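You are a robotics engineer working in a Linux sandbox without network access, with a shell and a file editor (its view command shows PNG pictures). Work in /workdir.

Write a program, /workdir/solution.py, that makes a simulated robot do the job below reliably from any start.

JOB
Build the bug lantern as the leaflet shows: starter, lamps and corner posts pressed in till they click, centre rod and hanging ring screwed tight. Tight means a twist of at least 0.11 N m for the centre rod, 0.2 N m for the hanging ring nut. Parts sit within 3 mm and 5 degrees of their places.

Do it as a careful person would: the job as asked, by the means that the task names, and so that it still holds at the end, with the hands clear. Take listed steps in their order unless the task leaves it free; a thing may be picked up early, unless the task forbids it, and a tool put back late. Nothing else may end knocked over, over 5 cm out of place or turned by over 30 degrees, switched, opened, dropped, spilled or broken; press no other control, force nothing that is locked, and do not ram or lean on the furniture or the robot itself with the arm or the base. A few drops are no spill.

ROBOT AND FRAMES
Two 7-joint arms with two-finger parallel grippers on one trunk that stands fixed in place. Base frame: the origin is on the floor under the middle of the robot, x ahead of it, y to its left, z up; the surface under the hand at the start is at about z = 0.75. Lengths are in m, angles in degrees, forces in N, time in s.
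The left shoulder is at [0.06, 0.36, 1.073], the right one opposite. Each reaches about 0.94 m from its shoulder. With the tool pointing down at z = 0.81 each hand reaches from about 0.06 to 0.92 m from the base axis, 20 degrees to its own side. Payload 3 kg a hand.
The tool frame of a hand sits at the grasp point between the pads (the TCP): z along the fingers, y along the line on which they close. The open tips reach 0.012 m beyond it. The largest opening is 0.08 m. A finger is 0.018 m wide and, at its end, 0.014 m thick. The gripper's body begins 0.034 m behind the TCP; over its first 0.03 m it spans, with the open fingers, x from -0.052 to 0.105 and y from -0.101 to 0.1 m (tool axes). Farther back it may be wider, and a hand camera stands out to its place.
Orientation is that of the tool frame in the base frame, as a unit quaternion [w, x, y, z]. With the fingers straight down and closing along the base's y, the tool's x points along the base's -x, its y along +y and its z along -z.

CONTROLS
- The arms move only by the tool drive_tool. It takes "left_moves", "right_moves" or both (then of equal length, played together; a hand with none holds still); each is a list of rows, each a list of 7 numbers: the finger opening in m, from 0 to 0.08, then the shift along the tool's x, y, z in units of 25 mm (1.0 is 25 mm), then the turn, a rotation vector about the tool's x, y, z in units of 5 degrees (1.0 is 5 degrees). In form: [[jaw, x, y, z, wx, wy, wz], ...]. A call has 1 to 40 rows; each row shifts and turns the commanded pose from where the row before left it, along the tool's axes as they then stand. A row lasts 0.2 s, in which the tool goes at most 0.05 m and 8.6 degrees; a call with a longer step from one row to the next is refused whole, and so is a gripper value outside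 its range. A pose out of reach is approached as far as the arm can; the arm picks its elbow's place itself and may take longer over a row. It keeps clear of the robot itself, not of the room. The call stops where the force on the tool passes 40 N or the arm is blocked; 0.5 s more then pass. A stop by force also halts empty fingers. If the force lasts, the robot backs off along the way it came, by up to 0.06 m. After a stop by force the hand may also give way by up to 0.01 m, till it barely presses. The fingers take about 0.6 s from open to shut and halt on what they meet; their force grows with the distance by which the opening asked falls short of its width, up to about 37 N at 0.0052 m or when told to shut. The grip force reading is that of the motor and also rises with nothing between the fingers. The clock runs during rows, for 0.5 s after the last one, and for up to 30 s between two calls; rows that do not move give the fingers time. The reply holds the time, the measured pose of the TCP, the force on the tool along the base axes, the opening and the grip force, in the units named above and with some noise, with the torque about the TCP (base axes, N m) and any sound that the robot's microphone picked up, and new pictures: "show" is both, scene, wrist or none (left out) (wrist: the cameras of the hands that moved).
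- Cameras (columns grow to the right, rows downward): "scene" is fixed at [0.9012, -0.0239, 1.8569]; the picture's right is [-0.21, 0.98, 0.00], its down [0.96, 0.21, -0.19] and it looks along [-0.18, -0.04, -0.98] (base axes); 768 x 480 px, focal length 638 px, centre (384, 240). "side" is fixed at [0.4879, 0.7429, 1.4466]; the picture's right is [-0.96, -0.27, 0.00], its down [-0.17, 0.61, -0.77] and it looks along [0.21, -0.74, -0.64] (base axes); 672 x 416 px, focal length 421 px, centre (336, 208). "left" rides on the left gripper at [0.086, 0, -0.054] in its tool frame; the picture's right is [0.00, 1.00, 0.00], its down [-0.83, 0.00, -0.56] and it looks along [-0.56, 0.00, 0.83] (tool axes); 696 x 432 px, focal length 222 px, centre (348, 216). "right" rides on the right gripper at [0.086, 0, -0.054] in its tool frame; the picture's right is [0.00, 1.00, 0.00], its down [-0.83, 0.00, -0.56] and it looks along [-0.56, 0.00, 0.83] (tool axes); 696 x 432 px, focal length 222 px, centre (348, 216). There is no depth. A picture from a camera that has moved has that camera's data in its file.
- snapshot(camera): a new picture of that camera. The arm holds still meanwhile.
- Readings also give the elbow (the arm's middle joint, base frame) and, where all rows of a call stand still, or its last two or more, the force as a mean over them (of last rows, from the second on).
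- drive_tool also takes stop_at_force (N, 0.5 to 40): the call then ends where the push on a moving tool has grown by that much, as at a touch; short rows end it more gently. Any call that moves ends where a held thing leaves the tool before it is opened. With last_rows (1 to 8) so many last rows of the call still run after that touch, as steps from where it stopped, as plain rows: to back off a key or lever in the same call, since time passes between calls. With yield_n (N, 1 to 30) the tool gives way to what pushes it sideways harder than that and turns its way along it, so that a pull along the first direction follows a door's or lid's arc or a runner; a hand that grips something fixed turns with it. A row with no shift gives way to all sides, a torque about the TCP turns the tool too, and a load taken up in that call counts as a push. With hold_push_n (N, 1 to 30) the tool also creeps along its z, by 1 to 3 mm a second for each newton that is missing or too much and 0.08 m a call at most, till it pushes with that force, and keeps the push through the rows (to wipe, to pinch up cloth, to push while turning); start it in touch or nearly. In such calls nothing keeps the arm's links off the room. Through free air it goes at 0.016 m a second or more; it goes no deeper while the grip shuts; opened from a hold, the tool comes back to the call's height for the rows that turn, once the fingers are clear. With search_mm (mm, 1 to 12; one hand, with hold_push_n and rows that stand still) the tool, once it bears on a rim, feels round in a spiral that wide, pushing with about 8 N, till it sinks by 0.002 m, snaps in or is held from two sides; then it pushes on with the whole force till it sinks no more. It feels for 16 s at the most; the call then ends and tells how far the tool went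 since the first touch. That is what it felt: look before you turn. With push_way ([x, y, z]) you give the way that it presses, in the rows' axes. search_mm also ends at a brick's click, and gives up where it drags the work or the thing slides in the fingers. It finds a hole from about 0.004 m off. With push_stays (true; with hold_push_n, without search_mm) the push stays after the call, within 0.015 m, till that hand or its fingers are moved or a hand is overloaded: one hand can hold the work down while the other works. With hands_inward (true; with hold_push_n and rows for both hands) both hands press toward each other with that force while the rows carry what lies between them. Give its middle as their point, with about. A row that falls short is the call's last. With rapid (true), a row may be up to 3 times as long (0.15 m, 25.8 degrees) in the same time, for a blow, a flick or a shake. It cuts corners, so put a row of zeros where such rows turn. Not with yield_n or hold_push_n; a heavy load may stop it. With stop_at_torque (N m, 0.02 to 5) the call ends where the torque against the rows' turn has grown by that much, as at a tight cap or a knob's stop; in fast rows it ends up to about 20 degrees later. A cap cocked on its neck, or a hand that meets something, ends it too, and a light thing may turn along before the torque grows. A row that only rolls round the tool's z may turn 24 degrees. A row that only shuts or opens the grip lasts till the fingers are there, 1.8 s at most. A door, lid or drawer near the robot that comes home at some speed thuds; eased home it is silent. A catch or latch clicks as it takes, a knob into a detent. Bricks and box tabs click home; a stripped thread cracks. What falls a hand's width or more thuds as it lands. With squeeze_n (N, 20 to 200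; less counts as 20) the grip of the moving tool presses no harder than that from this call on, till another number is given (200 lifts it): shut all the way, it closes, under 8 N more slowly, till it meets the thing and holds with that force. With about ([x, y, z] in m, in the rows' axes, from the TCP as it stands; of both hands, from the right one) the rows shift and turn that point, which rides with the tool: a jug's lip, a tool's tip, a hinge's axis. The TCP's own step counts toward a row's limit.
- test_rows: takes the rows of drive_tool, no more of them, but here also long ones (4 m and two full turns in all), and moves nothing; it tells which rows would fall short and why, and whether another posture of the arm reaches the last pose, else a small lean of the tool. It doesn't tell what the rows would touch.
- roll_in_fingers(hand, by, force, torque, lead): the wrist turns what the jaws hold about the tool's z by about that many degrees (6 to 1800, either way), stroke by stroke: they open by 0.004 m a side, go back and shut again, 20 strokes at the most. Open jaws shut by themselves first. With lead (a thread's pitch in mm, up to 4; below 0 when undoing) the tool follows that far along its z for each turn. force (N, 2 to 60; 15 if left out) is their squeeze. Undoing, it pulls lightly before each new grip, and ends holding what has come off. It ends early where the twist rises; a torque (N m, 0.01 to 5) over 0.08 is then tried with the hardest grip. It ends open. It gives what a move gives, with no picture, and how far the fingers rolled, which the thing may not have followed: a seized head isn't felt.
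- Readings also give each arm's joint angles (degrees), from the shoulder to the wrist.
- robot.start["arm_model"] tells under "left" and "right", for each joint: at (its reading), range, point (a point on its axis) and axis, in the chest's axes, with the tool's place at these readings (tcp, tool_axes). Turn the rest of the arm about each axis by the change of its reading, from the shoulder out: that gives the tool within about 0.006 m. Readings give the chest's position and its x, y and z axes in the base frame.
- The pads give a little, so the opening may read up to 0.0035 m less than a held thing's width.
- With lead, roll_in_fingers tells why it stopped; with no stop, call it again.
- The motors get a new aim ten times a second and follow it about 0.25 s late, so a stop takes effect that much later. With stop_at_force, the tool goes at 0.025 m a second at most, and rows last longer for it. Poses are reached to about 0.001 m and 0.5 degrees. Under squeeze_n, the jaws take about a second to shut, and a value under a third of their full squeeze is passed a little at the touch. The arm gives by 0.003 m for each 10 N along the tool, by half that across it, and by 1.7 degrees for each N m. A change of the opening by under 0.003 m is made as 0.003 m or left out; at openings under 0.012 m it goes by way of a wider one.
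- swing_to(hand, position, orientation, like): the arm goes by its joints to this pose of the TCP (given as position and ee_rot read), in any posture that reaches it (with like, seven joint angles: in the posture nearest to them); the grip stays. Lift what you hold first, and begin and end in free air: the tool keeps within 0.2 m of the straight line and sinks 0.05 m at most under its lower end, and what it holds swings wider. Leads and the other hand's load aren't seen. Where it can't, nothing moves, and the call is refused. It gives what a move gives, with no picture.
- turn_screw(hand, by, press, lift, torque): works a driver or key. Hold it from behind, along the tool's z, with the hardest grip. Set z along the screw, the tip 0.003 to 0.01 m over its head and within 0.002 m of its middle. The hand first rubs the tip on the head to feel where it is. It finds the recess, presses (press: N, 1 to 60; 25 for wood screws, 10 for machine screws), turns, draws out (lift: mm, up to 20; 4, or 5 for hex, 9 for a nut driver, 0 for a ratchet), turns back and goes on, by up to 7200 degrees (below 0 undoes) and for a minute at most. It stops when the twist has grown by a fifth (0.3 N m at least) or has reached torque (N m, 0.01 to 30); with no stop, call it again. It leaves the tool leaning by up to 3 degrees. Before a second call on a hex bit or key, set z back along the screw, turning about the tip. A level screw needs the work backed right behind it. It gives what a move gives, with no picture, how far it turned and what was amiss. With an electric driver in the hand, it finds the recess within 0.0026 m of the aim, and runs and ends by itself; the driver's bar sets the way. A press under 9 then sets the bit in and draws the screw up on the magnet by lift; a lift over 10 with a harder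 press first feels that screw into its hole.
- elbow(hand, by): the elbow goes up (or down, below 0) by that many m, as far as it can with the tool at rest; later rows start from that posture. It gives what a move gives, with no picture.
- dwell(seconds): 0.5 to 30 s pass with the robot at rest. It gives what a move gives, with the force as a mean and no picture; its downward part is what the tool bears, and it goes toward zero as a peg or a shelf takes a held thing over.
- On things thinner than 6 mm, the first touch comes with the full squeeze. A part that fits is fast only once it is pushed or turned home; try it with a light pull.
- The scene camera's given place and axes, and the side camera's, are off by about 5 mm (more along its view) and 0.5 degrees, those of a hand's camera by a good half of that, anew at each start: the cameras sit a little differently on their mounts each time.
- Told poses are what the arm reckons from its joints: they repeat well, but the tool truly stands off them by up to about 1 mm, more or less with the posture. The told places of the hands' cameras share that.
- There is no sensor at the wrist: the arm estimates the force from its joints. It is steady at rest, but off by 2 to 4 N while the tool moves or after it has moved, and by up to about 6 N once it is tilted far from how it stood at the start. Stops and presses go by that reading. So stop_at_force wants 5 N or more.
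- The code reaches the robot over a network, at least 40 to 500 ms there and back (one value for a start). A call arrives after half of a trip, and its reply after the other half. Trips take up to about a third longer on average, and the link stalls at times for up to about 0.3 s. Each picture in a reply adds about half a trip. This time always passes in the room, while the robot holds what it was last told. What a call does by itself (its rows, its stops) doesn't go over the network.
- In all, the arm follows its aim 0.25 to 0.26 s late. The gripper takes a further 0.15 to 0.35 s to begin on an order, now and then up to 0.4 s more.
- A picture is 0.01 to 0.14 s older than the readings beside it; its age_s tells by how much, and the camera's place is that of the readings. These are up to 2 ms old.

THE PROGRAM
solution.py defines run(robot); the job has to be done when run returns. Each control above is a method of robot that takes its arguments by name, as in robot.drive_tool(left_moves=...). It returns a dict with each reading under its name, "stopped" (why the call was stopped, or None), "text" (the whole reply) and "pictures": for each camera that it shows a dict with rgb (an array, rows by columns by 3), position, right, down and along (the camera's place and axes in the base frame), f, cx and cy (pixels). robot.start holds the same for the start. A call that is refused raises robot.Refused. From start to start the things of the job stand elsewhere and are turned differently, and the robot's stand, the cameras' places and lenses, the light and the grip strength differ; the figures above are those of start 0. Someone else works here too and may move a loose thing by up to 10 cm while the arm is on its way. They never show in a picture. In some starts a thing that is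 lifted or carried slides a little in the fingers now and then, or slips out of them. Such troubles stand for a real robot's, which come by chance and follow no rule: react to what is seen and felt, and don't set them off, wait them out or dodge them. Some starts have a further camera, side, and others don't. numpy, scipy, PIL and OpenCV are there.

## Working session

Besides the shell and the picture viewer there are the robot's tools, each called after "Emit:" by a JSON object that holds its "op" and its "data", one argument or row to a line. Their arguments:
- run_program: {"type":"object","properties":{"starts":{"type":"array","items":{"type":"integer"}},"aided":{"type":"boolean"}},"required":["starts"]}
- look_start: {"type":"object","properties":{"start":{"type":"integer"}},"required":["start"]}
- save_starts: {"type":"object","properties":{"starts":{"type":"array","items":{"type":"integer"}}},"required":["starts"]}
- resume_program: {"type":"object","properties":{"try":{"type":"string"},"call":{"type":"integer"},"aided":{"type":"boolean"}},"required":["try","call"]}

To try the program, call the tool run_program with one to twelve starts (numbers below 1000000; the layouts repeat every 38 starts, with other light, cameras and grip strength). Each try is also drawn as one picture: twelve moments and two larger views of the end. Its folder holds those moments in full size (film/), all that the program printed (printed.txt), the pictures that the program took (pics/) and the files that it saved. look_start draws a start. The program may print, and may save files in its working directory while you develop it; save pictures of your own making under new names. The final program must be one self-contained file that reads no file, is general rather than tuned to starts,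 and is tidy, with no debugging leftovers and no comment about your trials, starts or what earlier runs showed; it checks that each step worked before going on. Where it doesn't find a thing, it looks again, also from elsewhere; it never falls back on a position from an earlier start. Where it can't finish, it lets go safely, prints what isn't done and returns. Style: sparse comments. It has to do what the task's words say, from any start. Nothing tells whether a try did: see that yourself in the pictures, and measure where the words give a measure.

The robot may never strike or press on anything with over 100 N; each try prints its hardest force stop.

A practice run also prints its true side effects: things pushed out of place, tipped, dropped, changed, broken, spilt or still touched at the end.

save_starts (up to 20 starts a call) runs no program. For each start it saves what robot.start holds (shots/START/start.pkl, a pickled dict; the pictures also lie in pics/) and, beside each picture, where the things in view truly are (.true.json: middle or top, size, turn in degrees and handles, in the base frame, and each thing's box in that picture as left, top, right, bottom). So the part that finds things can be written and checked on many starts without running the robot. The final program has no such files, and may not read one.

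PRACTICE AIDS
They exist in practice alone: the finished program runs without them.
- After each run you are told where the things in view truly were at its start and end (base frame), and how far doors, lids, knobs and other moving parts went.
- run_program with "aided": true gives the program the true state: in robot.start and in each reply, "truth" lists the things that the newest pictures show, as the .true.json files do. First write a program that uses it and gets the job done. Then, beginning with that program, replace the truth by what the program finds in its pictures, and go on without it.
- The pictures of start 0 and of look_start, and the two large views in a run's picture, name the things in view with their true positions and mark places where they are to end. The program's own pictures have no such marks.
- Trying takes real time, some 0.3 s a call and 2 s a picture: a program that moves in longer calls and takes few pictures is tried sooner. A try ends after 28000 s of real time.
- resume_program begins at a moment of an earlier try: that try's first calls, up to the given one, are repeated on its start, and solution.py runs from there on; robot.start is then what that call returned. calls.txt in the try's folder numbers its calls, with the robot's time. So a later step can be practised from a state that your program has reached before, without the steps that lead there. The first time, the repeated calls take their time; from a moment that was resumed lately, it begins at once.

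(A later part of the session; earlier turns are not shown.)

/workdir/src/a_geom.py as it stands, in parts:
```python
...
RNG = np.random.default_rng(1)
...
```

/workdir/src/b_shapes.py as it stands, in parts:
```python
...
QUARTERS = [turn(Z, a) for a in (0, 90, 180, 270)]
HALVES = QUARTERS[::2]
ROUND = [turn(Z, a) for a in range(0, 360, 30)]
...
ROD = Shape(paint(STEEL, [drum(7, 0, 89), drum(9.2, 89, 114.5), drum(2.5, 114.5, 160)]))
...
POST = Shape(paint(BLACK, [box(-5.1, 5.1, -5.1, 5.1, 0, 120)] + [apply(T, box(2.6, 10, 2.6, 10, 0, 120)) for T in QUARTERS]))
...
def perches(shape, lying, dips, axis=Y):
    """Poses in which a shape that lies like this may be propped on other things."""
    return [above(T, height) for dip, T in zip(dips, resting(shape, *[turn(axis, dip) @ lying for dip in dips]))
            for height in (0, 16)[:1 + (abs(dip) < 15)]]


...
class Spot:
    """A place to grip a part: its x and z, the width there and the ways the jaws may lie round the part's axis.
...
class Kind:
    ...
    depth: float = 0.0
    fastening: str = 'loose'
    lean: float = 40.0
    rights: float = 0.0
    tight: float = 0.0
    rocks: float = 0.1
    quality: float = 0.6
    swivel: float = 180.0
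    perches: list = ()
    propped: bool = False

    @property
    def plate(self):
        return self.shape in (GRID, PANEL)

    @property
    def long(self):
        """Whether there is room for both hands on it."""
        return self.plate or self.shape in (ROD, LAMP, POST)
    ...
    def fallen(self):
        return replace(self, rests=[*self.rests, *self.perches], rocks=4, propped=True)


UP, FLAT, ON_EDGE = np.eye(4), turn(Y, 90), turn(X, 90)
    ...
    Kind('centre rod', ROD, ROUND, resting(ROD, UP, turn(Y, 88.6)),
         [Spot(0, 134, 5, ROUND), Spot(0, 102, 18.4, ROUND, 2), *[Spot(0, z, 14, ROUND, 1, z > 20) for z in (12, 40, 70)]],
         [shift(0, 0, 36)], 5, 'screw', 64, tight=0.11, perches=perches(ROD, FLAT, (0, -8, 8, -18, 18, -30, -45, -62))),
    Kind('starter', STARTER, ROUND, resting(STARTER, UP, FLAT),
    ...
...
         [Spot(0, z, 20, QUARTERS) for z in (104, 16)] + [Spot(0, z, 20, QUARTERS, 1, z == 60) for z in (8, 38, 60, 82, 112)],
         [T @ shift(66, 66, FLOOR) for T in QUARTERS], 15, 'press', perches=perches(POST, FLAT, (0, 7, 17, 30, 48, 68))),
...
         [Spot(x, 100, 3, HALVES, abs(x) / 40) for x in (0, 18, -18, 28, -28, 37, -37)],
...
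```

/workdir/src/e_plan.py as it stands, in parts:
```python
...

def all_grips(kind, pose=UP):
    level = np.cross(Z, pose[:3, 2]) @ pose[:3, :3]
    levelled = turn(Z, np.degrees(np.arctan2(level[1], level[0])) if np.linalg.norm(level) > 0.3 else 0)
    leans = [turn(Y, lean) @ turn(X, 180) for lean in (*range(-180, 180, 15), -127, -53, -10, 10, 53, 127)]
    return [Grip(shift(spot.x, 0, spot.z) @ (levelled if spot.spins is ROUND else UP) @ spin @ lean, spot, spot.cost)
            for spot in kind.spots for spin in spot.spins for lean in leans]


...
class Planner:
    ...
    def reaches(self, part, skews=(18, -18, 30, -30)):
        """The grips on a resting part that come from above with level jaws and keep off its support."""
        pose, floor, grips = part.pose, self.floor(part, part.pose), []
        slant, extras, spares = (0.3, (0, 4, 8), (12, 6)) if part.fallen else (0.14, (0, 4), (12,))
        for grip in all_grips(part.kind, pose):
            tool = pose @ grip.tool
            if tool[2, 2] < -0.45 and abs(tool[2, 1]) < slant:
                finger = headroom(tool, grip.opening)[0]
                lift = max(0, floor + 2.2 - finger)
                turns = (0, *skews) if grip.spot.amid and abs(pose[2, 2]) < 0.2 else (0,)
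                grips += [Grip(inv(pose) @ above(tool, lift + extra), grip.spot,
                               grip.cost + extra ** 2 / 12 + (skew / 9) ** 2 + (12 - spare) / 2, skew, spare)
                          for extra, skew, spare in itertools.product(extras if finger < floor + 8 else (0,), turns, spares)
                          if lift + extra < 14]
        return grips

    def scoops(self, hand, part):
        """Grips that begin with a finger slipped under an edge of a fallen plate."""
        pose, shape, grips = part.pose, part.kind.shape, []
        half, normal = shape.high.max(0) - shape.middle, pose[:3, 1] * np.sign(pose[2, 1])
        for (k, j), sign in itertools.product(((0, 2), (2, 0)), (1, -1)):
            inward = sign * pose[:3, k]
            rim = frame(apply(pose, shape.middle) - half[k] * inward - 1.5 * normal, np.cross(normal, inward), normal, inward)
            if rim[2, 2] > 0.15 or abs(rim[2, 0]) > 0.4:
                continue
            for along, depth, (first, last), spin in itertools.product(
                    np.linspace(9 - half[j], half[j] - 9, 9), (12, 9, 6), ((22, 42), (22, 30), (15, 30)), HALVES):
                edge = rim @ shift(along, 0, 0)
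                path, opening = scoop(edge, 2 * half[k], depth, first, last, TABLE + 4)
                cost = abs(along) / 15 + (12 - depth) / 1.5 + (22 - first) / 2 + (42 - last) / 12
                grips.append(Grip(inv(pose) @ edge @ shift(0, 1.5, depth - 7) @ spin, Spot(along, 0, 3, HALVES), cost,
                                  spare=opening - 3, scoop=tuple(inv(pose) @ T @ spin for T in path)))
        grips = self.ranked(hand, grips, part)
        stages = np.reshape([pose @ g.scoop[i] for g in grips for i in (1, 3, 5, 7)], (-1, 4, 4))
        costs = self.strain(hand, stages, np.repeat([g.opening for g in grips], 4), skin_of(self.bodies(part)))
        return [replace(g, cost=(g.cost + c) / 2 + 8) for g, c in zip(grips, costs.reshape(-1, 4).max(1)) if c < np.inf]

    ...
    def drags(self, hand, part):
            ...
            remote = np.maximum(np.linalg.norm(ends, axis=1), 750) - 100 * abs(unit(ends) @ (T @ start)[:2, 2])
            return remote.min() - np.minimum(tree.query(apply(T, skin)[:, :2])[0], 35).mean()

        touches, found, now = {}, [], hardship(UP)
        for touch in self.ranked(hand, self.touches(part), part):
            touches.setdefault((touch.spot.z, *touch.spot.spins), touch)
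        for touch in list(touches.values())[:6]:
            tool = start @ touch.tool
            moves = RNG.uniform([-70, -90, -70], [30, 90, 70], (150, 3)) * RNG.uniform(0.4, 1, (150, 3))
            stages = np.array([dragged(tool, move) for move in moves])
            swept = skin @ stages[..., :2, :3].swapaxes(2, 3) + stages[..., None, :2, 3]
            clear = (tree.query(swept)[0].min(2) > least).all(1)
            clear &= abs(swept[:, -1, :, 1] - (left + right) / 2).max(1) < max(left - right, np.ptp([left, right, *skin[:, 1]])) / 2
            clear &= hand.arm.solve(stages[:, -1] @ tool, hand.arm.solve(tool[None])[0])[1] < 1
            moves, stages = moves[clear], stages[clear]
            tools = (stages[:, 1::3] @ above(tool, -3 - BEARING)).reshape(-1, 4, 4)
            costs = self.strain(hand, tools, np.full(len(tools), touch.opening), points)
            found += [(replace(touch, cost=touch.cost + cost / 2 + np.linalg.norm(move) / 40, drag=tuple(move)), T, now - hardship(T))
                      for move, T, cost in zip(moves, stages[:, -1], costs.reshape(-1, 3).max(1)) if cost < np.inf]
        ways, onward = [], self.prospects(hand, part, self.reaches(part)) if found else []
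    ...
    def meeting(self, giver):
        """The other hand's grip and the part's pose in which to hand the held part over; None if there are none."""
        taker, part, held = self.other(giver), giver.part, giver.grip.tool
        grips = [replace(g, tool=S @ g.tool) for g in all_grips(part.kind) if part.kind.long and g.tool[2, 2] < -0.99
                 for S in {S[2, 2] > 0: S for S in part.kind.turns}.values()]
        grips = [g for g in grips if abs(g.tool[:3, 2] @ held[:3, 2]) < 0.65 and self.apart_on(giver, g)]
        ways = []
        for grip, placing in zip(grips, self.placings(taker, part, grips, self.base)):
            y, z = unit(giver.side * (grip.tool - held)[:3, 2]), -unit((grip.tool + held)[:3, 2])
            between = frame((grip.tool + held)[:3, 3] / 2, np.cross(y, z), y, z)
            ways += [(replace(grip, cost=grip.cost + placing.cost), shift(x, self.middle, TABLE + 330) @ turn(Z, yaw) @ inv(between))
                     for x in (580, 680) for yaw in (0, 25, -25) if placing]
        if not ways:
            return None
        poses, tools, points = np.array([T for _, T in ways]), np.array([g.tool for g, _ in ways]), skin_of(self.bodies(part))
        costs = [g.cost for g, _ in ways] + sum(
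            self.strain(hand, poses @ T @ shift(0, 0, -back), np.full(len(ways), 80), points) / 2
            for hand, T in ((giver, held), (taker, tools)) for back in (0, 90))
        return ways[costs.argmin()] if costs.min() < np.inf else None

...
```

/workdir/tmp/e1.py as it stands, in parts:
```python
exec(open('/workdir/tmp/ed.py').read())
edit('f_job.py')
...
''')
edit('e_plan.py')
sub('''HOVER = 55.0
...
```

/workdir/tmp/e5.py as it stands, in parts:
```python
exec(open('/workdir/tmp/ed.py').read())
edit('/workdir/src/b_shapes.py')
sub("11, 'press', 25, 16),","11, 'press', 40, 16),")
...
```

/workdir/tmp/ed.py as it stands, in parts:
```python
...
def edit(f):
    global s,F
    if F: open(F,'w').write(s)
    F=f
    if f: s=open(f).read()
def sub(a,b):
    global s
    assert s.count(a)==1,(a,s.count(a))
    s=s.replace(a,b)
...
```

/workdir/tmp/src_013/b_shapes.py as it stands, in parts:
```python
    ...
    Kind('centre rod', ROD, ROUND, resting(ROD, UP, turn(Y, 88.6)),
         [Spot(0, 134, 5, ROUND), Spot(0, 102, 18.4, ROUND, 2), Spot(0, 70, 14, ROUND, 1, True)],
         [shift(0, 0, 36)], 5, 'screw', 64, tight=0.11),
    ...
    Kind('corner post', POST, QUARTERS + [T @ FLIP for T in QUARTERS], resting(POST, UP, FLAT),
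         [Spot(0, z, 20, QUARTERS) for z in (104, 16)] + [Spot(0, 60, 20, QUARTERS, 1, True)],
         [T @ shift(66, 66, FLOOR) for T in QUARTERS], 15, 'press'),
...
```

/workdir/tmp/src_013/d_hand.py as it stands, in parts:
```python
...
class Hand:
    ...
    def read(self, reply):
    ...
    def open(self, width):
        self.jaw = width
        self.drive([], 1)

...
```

```bash
cd /workdir/src; cat > /tmp/e6.py <<'E'
exec(open('/workdir/tmp/ed.py').read())
edit('b_shapes.py')
sub("*[Spot(0, z, 14, ROUND, 1, z > 20) for z in (12, 40, 70)]],","Spot(0, 70, 14, ROUND, 1, True)],")
sub("+ [Spot(0, z, 20, QUARTERS, 1, z == 60) for z in (8, 38, 60, 82, 112)],","+ [Spot(0, 60, 20, QUARTERS, 1, True)],")
sub("    perches: list = ()\n","    perches: list = ()\n    more_spots: list = ()\n")
sub("rocks=4, propped=True)","spots=[*self.spots, *self.more_spots], rocks=4, propped=True)")
sub("perches=perches(ROD, FLAT, (0, -8, 8, -18, 18, -30, -45, -62))),","perches=perches(ROD, FLAT, (0, -8, 8, -18, 18, -30, -45, -62)),\n         more_spots=[Spot(0, z, 14, ROUND, 1, z > 10) for z in (8, 23, 38, 54)] + [Spot(0, 150, 5, ROUND, 1)]),")
sub("perches=perches(POST, FLAT, (0, 7, 17, 30, 48, 68))),","perches=perches(POST, FLAT, (0, 7, 17, 30, 48, 68)),\n         more_spots=[Spot(0, z, 20, QUARTERS, 1, 10 < z < 110) for z in (6, 24, 36, 48, 72, 84, 96, 114)]),")
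sub("[Spot(x, 100, 3, HALVES, abs(x) / 40) for x in (0, 18, -18, 28, -28, 37, -37)],","[Spot(x, 100, 3, HALVES, abs(x) / 40) for x in (0, 18, -18, 28, -28, 37, -37)] + [Spot(0, 110, 3, HALVES, 30)],")
edit('e_plan.py')
sub("for grip in all_grips(part.kind, pose):","for grip in all_grips(part.kind.fallen if part.fallen else part.kind, pose):")
sub('''                    np.linspace(9 - half[j], half[j] - 9, 9), (12, 9, 6), ((22, 42), (22, 30), (15, 30)), HALVES):''',
'''                    np.linspace(-1, 1, 15) * (half[j] + 2), (12, 9, 6), ((22, 42), (22, 30), (15, 30), (8, 8)), HALVES):''')
sub("cost = abs(along) / 15 + (12","cost = abs(along) / 15 + max(0, abs(along) + 9 - half[j]) + (12")
sub('''            moves = RNG.uniform([-70, -90, -70], [30, 90, 70], (150, 3)) * RNG.uniform(0.4, 1, (150, 3))
''','''            moves = RNG.uniform([-70, -90, -70], [30, 90, 70], (150, 3)) * RNG.uniform(0.4, 1, (150, 3))
            if part.fallen:
                moves[::2] = moves[::2] * RNG.uniform(0, 0.4, (75, 1)) + RNG.uniform(-110, 110, (75, 1)) * np.r_[start[:2, 2], 0]
''')
sub("def all_grips(kind, pose=UP):","def all_grips(kind, pose=UP):")
sub("for g in all_grips(part.kind) if part.kind.long and g.tool[2, 2] < -0.99","for g in all_grips(part.kind) if part.kind.long and g.tool[2, 2] < -0.99 and g.cost < 10")
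edit(None)
E
python3 /tmp/e6.py; cd ../tmp; export OMP_NUM_THREADS=1; python3 t75.py 4 5 0 > o1.txt 2>&1 & python3 t75.py 7 8 6 > o2.txt 2>&1; wait; cat o1.txt o2.txt | grep -v ' seek \| refit '
```

```text
('013_start4', 'corner post', [-5, -4, -3, -1]) True None [853.6 366.9 764. ] z[-95 -32   0] yaw -68.6 [0.797, 0.347, 0.764]
    there is no way to take the corner post 5.2s
('013_start5', 'corner post', [-5, -4, -3, -1]) True None [756.8 541.1 764. ] z[  -2 -100    0] yaw -0.4 [0.755, 0.482, 0.764]
    there is no way to take the corner post 21.1s
('013_start6', 'centre rod', [17, 18, 19, 20]) True None [ 792.8 -206.4  761.1] z[-99 -14   2] yaw -171.8 [0.714, -0.217, 0.763]
    right spot(0,134,w5) at [ -5.8   0.  134.1] along [ 87.  -0. -50.] x [-50.   0. -87.] skew 0 drag None cost 13.9 spare 12 tool z [ 47.   7. -88.] 3.3s
    direct 9.537983681528143
('013_start10', 'guard panel', [-5, -4, -3, -1]) True None [676.4 277.  754.7] z[ 0 32 95] yaw 0.0 [0.677, 0.294, 0.804]
    left spot(62,0,w3) at [62.  0. 99.] along [  -0.   -0. -100.] x [-100.   -0.    0.] skew 0 drag None cost 42.5 SCOOP open 18 spare 15 tool z [ -0. -32. -95.] 1.1s
    meeting None 0.0s
('012_start113', 'guard panel', [102, 103]) True None [708.  357.9 771.1] z[  -1 -100    0] yaw -0.4 [0.708, 0.306, 0.772]
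    left spot(-35.4286,0,w3) at [ 35.4  -0.  102. ] along [  -0.   -0. -100.] x [-100.    0.    0.] skew 0 drag None cost 18.3 SCOOP open 44 spare 41 tool z [  0.  37. -93.] 5.6s
    direct 4.318684147045853
('013_start11', 'corner post', [38, 39]) True None [944.9 359.  760.1] z[-99 -13  11] yaw -165.5 [0.885, 0.351, 0.766]
    left spot(0,84,w20) at [ 0.  0. 84.] along [ 97.  -0. -26.] x [26. -0. 97.] skew 0 drag None cost 18.3 spare 12 tool z [ 15.   1. -99.] 4.0s
    meeting ('spot(0,104,w20) at [-0.  0. 16.] along [  0.  -0. 100.] x [  0. 100.   0.] skew 0 drag None cost 2.9', '[ 663.2   14.3 1110.4] z[ 34  72 -61] yaw -115.0') 0.2s
```

```bash
cd /workdir; ls; wc -l src/*.py; cat tmp/build.sh; ls tmp | head -150 | tr '\n' ' '
```

```text
__pycache__
pics
runs
shots
solution.py
src
start0
tmp
   215 src/a_geom.py
   223 src/b_shapes.py
   364 src/c_vision.py
   181 src/d_hand.py
   455 src/e_plan.py
   606 src/f_job.py
    41 src/y_drop.py
   147 src/z_dev.py
  2232 total
#!/bin/bash
cd /workdir
if [ "$1" = final ]; then cat src/[a-f]_*.py | grep -v '# dev$' > solution.py; else cat src/[a-f]_*.py src/z_dev.py $1 > solution.py; fi
python3 -m py_compile solution.py && wc -l solution.py
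a.jpg a.png b.jpg ba.py build.sh c.py collect.py dev.py dims.py drops.py e1.py e2.py e3.py e4.py e5.py e6.py ed.py geo.py kin.py lampsonly.py lf.sh lg.sh lib0.py m0.jpg m12.jpg m24.jpg m36.jpg mock mock.py mont.py o1.txt o2.txt obs305.pkl obs309.pkl obs326.pkl obs332.pkl pl.py prof ring0.pkl ring1.pkl ring19.pkl ring2.pkl ring21.pkl ring26.pkl ring28.pkl ring29.pkl ring3.pkl ring36.pkl ring4.pkl ring5.pkl ringsA.pkl ringsB.pkl rv.py show.py solution_old_experiment.py src_010 src_011 src_011pre src_013 src_skew src_v1 states t1.py t10.py t11.py t12.py t13.py t14.py t2.py t20.py t21.py t22.py t23.py t3.py t30.py t31.py t32.py t33.py t34.py t35.py t36.py t37.py t38.py t39.py t4.py t40.py t41.py t42.py t43.py t44.py t45.py t5.py t50.py t51.py t52.py t53.py t54.py t55.py t56.py t57.py t58.py t59.py t6.py t60.py t61.py t62.py t63.py t64.py t65.py t66.py t7.py t70.py t71.py t72.py t73.py t74.py t75.py t76.py t8.py t9.py truth.py 
```

```bash
cd /workdir; cat src/a_geom.py src/b_shapes.py
```

```text
"""Builds the bug lantern in the leaflet's order. Lengths are in mm, angles in degrees."""
import contextlib
import functools
import itertools
from dataclasses import dataclass, replace

import cv2
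import numpy as np
from scipy.optimize import least_squares
from scipy.spatial import ConvexHull, cKDTree
from scipy.spatial.transform import Rotation

X, Y, Z = np.eye(3)
TABLE = 750.0
RNG = np.random.default_rng(1)


# ---------------------------------------------------------------- geometry

def unit(v):
    return v / (np.linalg.norm(v, axis=-1, keepdims=True) + 1e-12)


def shift(*p):
    T = np.eye(4)
    T[:3, 3] = np.hstack(p)
    return T


def turn(axis, angle=1.0):
    T = np.eye(4)
    T[:3, :3] = Rotation.from_rotvec(np.multiply(axis, angle), degrees=True).as_matrix()
    return T


def frame(p, x, y, z):
    T = shift(p)
    T[:3, :3] = np.column_stack([x, y, z])
    return T


def inv(T):
    return frame(-T[:3, :3].T @ T[:3, 3], *T[:3, :3])


def apply(T, points):
    return np.asarray(points, float) @ T[:3, :3].T + T[:3, 3]


def twist(d):
    return shift(d[:3]) @ turn(d[3:])


def untwist(T):
    return np.r_[T[:3, 3], Rotation.from_matrix(T[:3, :3]).as_rotvec(degrees=True)]


def apart(A, B):
    d = untwist(inv(A) @ B)
    return np.linalg.norm(d[:3]), np.linalg.norm(d[3:])


def above(T, height):
    return shift(0, 0, height) @ T


def spun(T, point, axis, angle):
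    return shift(point) @ turn(axis, angle) @ shift(-np.asarray(point)) @ T


def angle_between(a, b):
    return np.degrees(np.arccos(np.clip(np.sum(a * b, -1), -1, 1)))


def yaw_of(T):
    return np.degrees(np.arctan2(T[1, 0], T[0, 0]))


def wrap(angle, period=360):
    return (angle + period / 2) % period - period / 2


def box(x0, x1, y0, y1, z0, z1):
    return np.array(list(itertools.product((x0, x1), (y0, y1), (z0, z1))), float)


def disc(r, z, sides=16):
    a = np.arange(sides) * 2 * np.pi / sides
    r = r * 2 / (1 + np.cos(np.pi / sides))
    return np.column_stack([r * np.cos(a), r * np.sin(a), np.full(sides, float(z))])


def drum(r, z0, z1):
    return np.vstack([disc(r, z0), disc(r, z1)])


def rounded(w, d, r, z):
    a = np.radians([0, 30, 60, 90])
    arc = np.column_stack([w - r + r * np.cos(a), d - r + r * np.sin(a), np.full(4, float(z))])
    return np.vstack([arc, arc[::-1] * [-1, 1, 1], arc * [-1, -1, 1], arc[::-1] * [1, -1, 1]])


def oblong(w, d, z):
    return np.array([[w, d, z], [-w, d, z], [-w, -d, z], [w, -d, z]], float)


def walls(*outlines):
    """The convex pieces of a closed wall whose cross-section runs through the given outlines."""
    rings = np.array(outlines)
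    return [np.vstack([rings[:, i - 1], rings[:, i]]) for i in range(rings.shape[1])]


def chamfered(wall, z0, z1):
    return (0, z0), (0, z1), (0.25 * wall, z1), (wall, z1 - wall), (wall, z0)


def socket(w, d, wall, z0, z1):
    return walls(*[oblong(w - inset, d - inset, z) for inset, z in chamfered(wall, z0, z1)])


def sleeve(r, wall, z0, z1):
    return walls(*[disc(r - inset, z, 12) for inset, z in chamfered(wall, z0, z1)])


def paint(colour, solids, T=np.eye(4)):
    return [(apply(T, s), colour) for s in solids]


GREEN, CREAM, BLACK, GREY, WOOD, VIOLET, BRASS, STEEL, RED, WHITE, PAD = range(11)
COLOURS = np.array([(40, 68, 40), (195, 175, 145), (32, 30, 30), (155, 140, 122), (160, 112, 68), (120, 88, 145),
                    (185, 125, 35), (135, 122, 105), (160, 35, 30), (175, 165, 150), (55, 48, 48)], float)


class Shape:
    """A union of coloured convex solids, with points sampled along its edges and over its skin."""

    def __init__(self, solids, pitch=2.0):
        self.solids, self.pitch = solids, pitch
        planes, edges, skin = [], [], []
        for points, _ in solids:
            hull = ConvexHull(points)
            faces = np.unique(np.round(hull.equations, 3) + 0.0, axis=0)
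            planes.append(faces)
            for i, corners in enumerate(hull.simplices):
                for k, j in enumerate(hull.neighbors[i]):
                    n1, n2 = hull.equations[i, :3], hull.equations[j, :3]
                    if j > i and n1 @ n2 < 0.995:
                        a, b = points[np.delete(corners, k)]
                        n = max(1, round(np.linalg.norm(b - a) / pitch))
                        along = a + np.outer((np.arange(n) + 0.5) / n, b - a)
                        edges.append(np.hstack([along, np.tile(np.r_[unit(b - a), n1, n2], (n, 1))]))
            low, high = points.min(0), points.max(0)
            lattice = np.stack(np.meshgrid(*[np.linspace(a, b, int((b - a) / 7) + 2) for a, b in zip(low, high)]), -1)
            lattice = lattice.reshape(-1, 3)
            height = lattice @ faces[:, :3].T + faces[:, 3]
            lattice -= height.max(1, keepdims=True) * faces[height.argmax(1), :3]
            on = (abs(height.max(1)) < 4) & ((lattice @ faces[:, :3].T + faces[:, 3]).max(1) < 0.2)
            skin += [points, lattice[on]]
        most = max(map(len, planes))
        self.planes = np.array([np.resize(p, (most, 4)) for p in planes], np.float32)
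        self.colours = np.array([c for _, c in solids])
        self.low = np.array([p.min(0) for p, _ in solids], np.float32)
        self.high = np.array([p.max(0) for p, _ in solids], np.float32)
        edges = np.vstack(edges)
        self.edges = edges[RNG.permutation(len(edges))].reshape(-1, 4, 3)
        skin = np.vstack(skin + [edges[:, :3]])
        self.skin = skin[np.unique(np.round(skin / 4), axis=0, return_index=True)[1]]
        self.middle = (self.low.min(0) + self.high.max(0)).astype(float) / 2
        self.radius = np.linalg.norm(self.skin - self.middle, axis=1).max()

    def holds(self, points, depth):
        """How many of the points lie so deep inside."""
        near = points[np.linalg.norm(points - self.middle, axis=1) < self.radius]
        return sum(((near @ p[:, :3].T + p[:, 3]).max(1) < -depth).sum() for p in self.planes)

    def cast(self, origin, rays):
        """For the rays that hit: their indices, distances, colours and the normals there."""
        origin, rays = origin.astype(np.float32), rays.astype(np.float32)
        to = self.middle - origin
        near = np.flatnonzero((rays @ to) ** 2 > to @ to - self.radius ** 2 - 1)
        slope = 1 / (rays[near] + 1e-9)
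        enter, leave = np.zeros((1, 1), np.float32), np.full((1, 1), 1e5, np.float32)
        for k in range(3):
            a, b = (np.outer(slope[:, k], bound[:, k] - origin[k]) for bound in (self.low, self.high))
            enter, leave = np.maximum(enter, np.minimum(a, b)), np.minimum(leave, np.maximum(a, b))
        r, s = np.nonzero(enter <= leave)
        r = near[r]
        rate = np.einsum('nkj,nj->nk', self.planes[s, :, :3], rays[r]) + 1e-9
        t = -(self.planes[:, :, :3] @ origin + self.planes[:, :, 3])[s] / rate
        face = np.where(rate < 0, t, -1e9).argmax(1)
        enter = t[np.arange(len(r)), face]
        hit = np.flatnonzero((enter < np.where(rate > 0, t, 1e9).min(1)) & (enter > 0))
        hit = hit[np.argsort(enter[hit])]
        hit = hit[np.unique(r[hit], return_index=True)[1]]
        return r[hit], enter[hit], self.colours[s[hit]], self.planes[s[hit], face[hit], :3]


def joined(bodies):
    return Shape([(apply(T, s), c) for shape, T in bodies for s, c in shape.solids], bodies[0][0].pitch)


def skin_of(bodies):
    return np.vstack([apply(T, shape.skin) for shape, T in bodies] or [np.zeros(3)]).astype(np.float32)


def cast(origin, rays, bodies):
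    """Distance, colour, normal and body index of what each ray meets first; bodies are (shape, pose) pairs."""
    depth = np.where(rays[:, 2] < -0.05, (TABLE - 0.5 - origin[2]) / np.minimum(rays[:, 2], -0.05), 1e4)
    colour, normal, owner = np.full(len(rays), WOOD), np.tile(Z, (len(rays), 1)), np.full(len(rays), -1)
    for k, (shape, T) in enumerate(bodies):
        i, t, c, n = shape.cast(apply(inv(T), origin), rays @ T[:3, :3])
        first = (t < depth[i]) | (owner[i] < 0)
        i = i[first]
        depth[i], colour[i], normal[i], owner[i] = t[first], c[first], n[first] @ T[:3, :3].T, k
    return depth, colour, normal, owner


# ---------------------------------------------------------------- the hand and the kit

def finger_shape():
    def slab(x, *section):
        return np.array([(s * x, y, z) for y, z in section for s in (-1, 1)])

    body = [slab(8.75, (9.55, 10), (14.5, 10), (14.6, -5.5), (9.55, -5.5)),
            slab(9.4, (8.1, -5.5), (15.3, -5.5), (26.2, -21.8), (17.1, -21.8)),
            slab(9.4, (12.5, -24), (26.2, -21.8), (26.2, -34), (11, -34))]
    return paint(PAD, [slab(8.75, (0, 10), (9.55, 10), (9.55, -5.2), (0, -5.2))]) + paint(WHITE, body)


def finger_pair(gap):
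    """Both fingers, with only those edges that stand out clearly in the hand's own camera."""
    shape = Shape([((s + [0, gap / 2, 0]) * [1, side, 1], c) for s, c in finger_shape() for side in (1, -1)], 1.0)
    y, z, lengthwise = abs(shape.edges[:, 0, 1]) - gap / 2, shape.edges[:, 0, 2], abs(shape.edges[:, 1, 1]) < 0.9
    shape.edges = shape.edges[(y > 2.5) & ((z > -19) | ((y > 20) & (z > -30) & lengthwise))]
    return shape


FINGERS = [Shape([(s * [1, side, 1], c) for s, c in finger_shape()], 3.0) for side in (1, -1)]
HAND_BOXES = [(-20, 20, -103, 103, -48, -34), (-26, 26, -104, 104, -104, -48), (-53, -26, -17, 17, -82, -44),
              (74, 114, -15, 15, -84, -46), (26, 56, -8, 8, -100, -76), (56, 80, -8, 8, -90, -66),
              (-45, 45, -45, 45, -260, -94), (-75, -20, -80, -20, -150, -104)]
FINGER_BOXES = [(-9, 9, 0, 14.6, -5.5, 11), (-9.5, 9.5, 8, 20.5, -14, -5.5), (-9.5, 9.5, 11, 26.2, -34, -14)]
LINK = 62.0
PALM = Shape(paint(WHITE, [box(-15, 15, -100, 100, -60, -34)]), 20.0)
BODY = Shape(paint(WHITE, [box(*b) for b in HAND_BOXES]), 6.0)


def finger_bodies(tool, gap):
    return [(FINGERS[0], tool @ shift(0, gap / 2, 0)), (FINGERS[1], tool @ shift(0, -gap / 2, 0))]


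FLOOR = 30.0
QUARTERS = [turn(Z, a) for a in (0, 90, 180, 270)]
HALVES = QUARTERS[::2]
ROUND = [turn(Z, a) for a in range(0, 360, 30)]


def base_solids():
    slab = [rounded(78.5, 78.5, 1, 0), rounded(81.5, 81.5, 4, 3), rounded(81.5, 81.5, 4, 28.5),
            rounded(80, 80, 2.5, FLOOR)]
    solids = paint(GREEN, [np.vstack(slab)])
    for T in QUARTERS:
        solids += paint(GREEN, socket(13.3, 13.3, 3, FLOOR, 44), T @ shift(66, 66, 0))
        solids += paint(GREEN, [box(62.2, 70, -52.7, 52.7, FLOOR, 43.7)], T)
    for T in HALVES:
        solids += paint(BLACK, socket(48.5, 5, 3, FLOOR, 42), T @ shift(0, 28.5, 0))
        solids += paint(CREAM, socket(12.5, 19.5, 3.1, FLOOR, 43), T @ shift(34, 0, 0))
    return solids + paint(CREAM, sleeve(13.4, 2.8, FLOOR, 41), shift(0, -48, 0)) + paint(STEEL, [drum(3.1, FLOOR, 41)])


def tray_solids():
    rim = walls(rounded(125.5, 165.5, 13, 0), rounded(125.5, 165.5, 13, 11.5), rounded(123.5, 163.5, 11, 11.5),
                rounded(123.5, 163.5, 11, 0))
    return paint(GREY, [np.vstack([rounded(123.5, 163.5, 11, 0), rounded(123.5, 163.5, 11, 4)])] + rim)


def plate_solids(colour, w, h, bars, bar):
    rails = [box(-w, w, -1.5, 1.5, 0, 13.5), box(-w, w, -1.5, 1.5, h - 13.5, h)]
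    rails += [box(x, x + 8, -1.5, 1.5, 13.5, h - 13.5) for x in (-w, w - 8)]
    places = np.linspace(8 - w, w - 8, bars + 2)[1:-1]
    return paint(colour, rails + [box(x - bar, x + bar, -1.2, 1.2, 13.5, h - 13.5) for x in places])


def lamp_solids():
    tube = np.vstack([disc(6.25, 24, 12), disc(6.25, 99, 12), disc(4.7, 103, 12), disc(2, 105, 12)])
    return paint(CREAM, [box(-8.8, 8.8, -16, 16, 0, 24)]) + paint(VIOLET, [tube + [0, 7.2, 0], tube - [0, 7.2, 0]])


def ring_solids():
    hoop = walls(*[disc(13.6 + 2.2 * np.cos(a), 2.2 * np.sin(a), 14) for a in np.arange(10) * np.pi / 5])
    return paint(BRASS, [drum(12, 0, 16.5)]) + paint(BRASS, hoop, shift(0, 0, 31) @ turn(Y, 90))


def roof_solids():
    boss = walls(disc(13.8, 17), disc(13.8, 36), disc(3.6, 36), disc(3.6, 17))
    return paint(GREEN, [np.vstack([oblong(84, 84, 0), oblong(84, 84, 8.3), oblong(12, 12, 22)])] + boss)


ROD_SLOT = shift(95, -45, 4)
SLOTS = {('rack', 'wire grid'): [shift(-42, y, 4) for y in (-126, -76)],
         ('rack', 'corner post'): [shift(85, y, 4) for y in (-120, -40, 40, 120)],
         ('rack', 'guard panel'): [shift(-42, y, 4) for y in (-22, 28, 78, 128)],
         ('tray', 'centre rod'): [ROD_SLOT]}


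def rack_solids():
    sizes = {'wire grid': (48, 4.6), 'corner post': (13.2, 13.2), 'guard panel': (63, 4.6)}
    return tray_solids() + [s for name, size in sizes.items() for T in SLOTS['rack', name]
                            for s in paint(GREY, socket(*size, 2.6, 0, 16), T)]


def holder_solids():
    lamps = [s for x in (30, 90) for s in paint(GREY, socket(12, 19.5, 3, 4, 12), shift(x, -110, 0))]
    return tray_solids() + lamps + paint(GREY, sleeve(11, 3, 0, 21), ROD_SLOT)


BASE = Shape(base_solids())
RACK = Shape(rack_solids(), 4.0)
TRAY = Shape(holder_solids(), 3.0)
LEAFLET = Shape(paint(CREAM, [box(0, 2, -210, 210, 0, 297)], turn(Y, 29)), 4.0)
ROD = Shape(paint(STEEL, [drum(7, 0, 89), drum(9.2, 89, 114.5), drum(2.5, 114.5, 160)]))
STARTER = Shape(paint(CREAM, [drum(10.4, 0, 20.3), drum(10.4, 27.3, 34)]) + paint(RED, [drum(10.4, 20.3, 27.3)]), 1.0)
LAMP = Shape(lamp_solids(), 1.5)
GRID = Shape(plate_solids(STEEL, 45, 100, 0, 0), 1.5)
POST = Shape(paint(BLACK, [box(-5.1, 5.1, -5.1, 5.1, 0, 120)] + [apply(T, box(2.6, 10, 2.6, 10, 0, 120)) for T in QUARTERS]))
PANEL = Shape(plate_solids(GREEN, 60, 104, 8, 1.5))
ROOF = Shape(roof_solids())
RING = Shape(ring_solids(), 1.0)


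def resting(shape, *turns):
    """The poses in which the shape rests on the origin after each of these turns."""
    poses = [T @ shift(-shape.middle) for T in turns]
    return [shift(0, 0, -apply(T, shape.skin)[:, 2].min()) @ T for T in poses]


def perches(shape, lying, dips, axis=Y):
    """Poses in which a shape that lies like this may be propped on other things."""
    return [above(T, height) for dip, T in zip(dips, resting(shape, *[turn(axis, dip) @ lying for dip in dips]))
            for height in (0, 16)[:1 + (abs(dip) < 15)]]


def either_end_up(turns, height):
    return turns + [T @ shift(0, 0, height) @ turn(X, 180) for T in turns]


def plate_perches(shape):
    return perches(shape, ON_EDGE, (0, 10, 22, 35, 52, 70), X) + perches(shape, ON_EDGE, (8, 20))


@dataclass(eq=False)
class Spot:
    """A place to grip a part: its x and z, the width there and the ways the jaws may lie round the part's axis.
    It is amid if the part runs on evenly to both sides."""
    x: float
    z: float
    width: float
    spins: list
    cost: float = 0.0
    amid: bool = False


@dataclass(eq=False)
class Kind:
    """turns leave it looking the same; seats are in the base's frame; depth is how far it goes in and lean how far
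    the hand may lean while fitting it; from a tilt of `rights` it drops back on its foot; tight is in N m; lying, it
    may be tilted by `rocks` from its rests; quality is the share of its edges that a clear picture shows; swivel is
    how far it may be turned on the table."""
    name: str
    shape: Shape
    turns: list
    rests: list
    spots: list = ()
    seats: list = ()
    depth: float = 0.0
    fastening: str = 'loose'
    lean: float = 40.0
    rights: float = 0.0
    tight: float = 0.0
    rocks: float = 0.1
    quality: float = 0.6
    swivel: float = 180.0
    perches: list = ()
    more_spots: list = ()
    propped: bool = False

    @property
    def plate(self):
        return self.shape in (GRID, PANEL)

    @property
    def long(self):
        """Whether there is room for both hands on it."""
        return self.plate or self.shape in (ROD, LAMP, POST)

    def fallen(self):
        return replace(self, rests=[*self.rests, *self.perches], spots=[*self.spots, *self.more_spots], rocks=4, propped=True)


UP, FLAT, ON_EDGE = np.eye(4), turn(Y, 90), turn(X, 90)
CROSSWISE, LENGTHWISE = QUARTERS[1::2], [turn(X, 90), turn(X, -90)]
RING_RESTS = (0, 0), (0, 14), (20, 9), (-20, 9), (38, 0), (-38, 0), (90, -5)
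KINDS = {k.name: k for k in [
    Kind('base', BASE, [UP], [UP], [Spot(x, 46.5, 67, HALVES) for x in (28, -28)]),
    Kind('rack', RACK, [UP], [UP], swivel=30),
    Kind('tray', TRAY, [UP], [UP], swivel=30),
    Kind('leaflet', LEAFLET, [UP], [UP], swivel=30),
    Kind('centre rod', ROD, ROUND, resting(ROD, UP, turn(Y, 88.6)),
         [Spot(0, 134, 5, ROUND), Spot(0, 102, 18.4, ROUND, 2), Spot(0, 70, 14, ROUND, 1, True)],
         [shift(0, 0, 36)], 5, 'screw', 64, tight=0.11, perches=perches(ROD, FLAT, (0, -8, 8, -18, 18, -30, -45, -62)),
         more_spots=[Spot(0, z, 14, ROUND, 1, z > 10) for z in (8, 23, 38, 54)] + [Spot(0, 150, 5, ROUND, 1)]),
    Kind('starter', STARTER, ROUND, resting(STARTER, UP, FLAT),
         [Spot(0, 27, 20.8, ROUND), Spot(0, 31, 20.8, ROUND, 0.7), Spot(0, 17, 34, LENGTHWISE, 4)],
         [shift(0, -48, FLOOR)], 11, 'press', 40, 16, perches=perches(STARTER, FLAT, (0, -25, 25))),
    Kind('lamp', LAMP, HALVES, resting(LAMP, UP, turn(Y, 92), turn(X, 91.6)),
         [Spot(0, 12, 32, HALVES), Spot(0, 12, 17.6, CROSSWISE, 0.3)]
         + [Spot(0, z, 27, HALVES, 0, 50 < z < 80) for z in (42, 61, 76, 91)]
         + [Spot(0, z, 12.5, CROSSWISE, 0.3, z == 61) for z in (61, 88)],
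         [T @ shift(34, 0, FLOOR) for T in HALVES], 13, 'press',
         perches=[T for lying in (FLAT, FLAT @ turn(Z, 90)) for T in perches(LAMP, lying, (-10, 10, -25, 25))]),
    Kind('wire grid', GRID, either_end_up(HALVES, 100), resting(GRID, UP, ON_EDGE),
         [Spot(x, z, 3, HALVES, abs(x) / 40 + (z - 96) / 6)
          for x in (0, 8, -8, 16, -16, 24, -24, 34, -34, 42, -42) for z in (96, 101)],
         [T @ shift(0, 29, FLOOR) for T in HALVES], 12, lean=55, perches=plate_perches(GRID)),
    Kind('corner post', POST, either_end_up(QUARTERS, 120), resting(POST, UP, FLAT),
         [Spot(0, z, 20, QUARTERS) for z in (104, 16)] + [Spot(0, 60, 20, QUARTERS, 1, True)],
         [T @ shift(66, 66, FLOOR) for T in QUARTERS], 15, 'press', perches=perches(POST, FLAT, (0, 7, 17, 30, 48, 68)),
         more_spots=[Spot(0, z, 20, QUARTERS, 1, 10 < z < 110) for z in (6, 24, 36, 48, 72, 84, 96, 114)]),
    Kind('guard panel', PANEL, either_end_up(HALVES, 104), resting(PANEL, UP, ON_EDGE),
         [Spot(x, 100, 3, HALVES, abs(x) / 40) for x in (0, 18, -18, 28, -28, 37, -37)] + [Spot(0, 110, 3, HALVES, 30)],
         [T @ shift(0, 66, 44) for T in QUARTERS], 106, lean=55, perches=plate_perches(PANEL)),
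    Kind('roof', ROOF, QUARTERS, [UP], [Spot(0, 36, 27.6, ROUND)], [shift(0, 0, 144)], 46, quality=0.75,
         perches=perches(ROOF, UP, (3, 8, 18))),
    Kind('hanging ring', RING, HALVES, resting(RING, UP, *[turn(Y, 90 + dip) @ turn(Z, roll) for roll, dip in RING_RESTS]),
         [Spot(0, 45, 4.4, CROSSWISE), Spot(0, 11, 24, ROUND), Spot(0, 23.4, 46.8, LENGTHWISE, 4)],
         [shift(0, 0, 186) @ T for T in ROUND[:6]], 4, 'screw', 25, 23, tight=0.2, rocks=4),
]}
```

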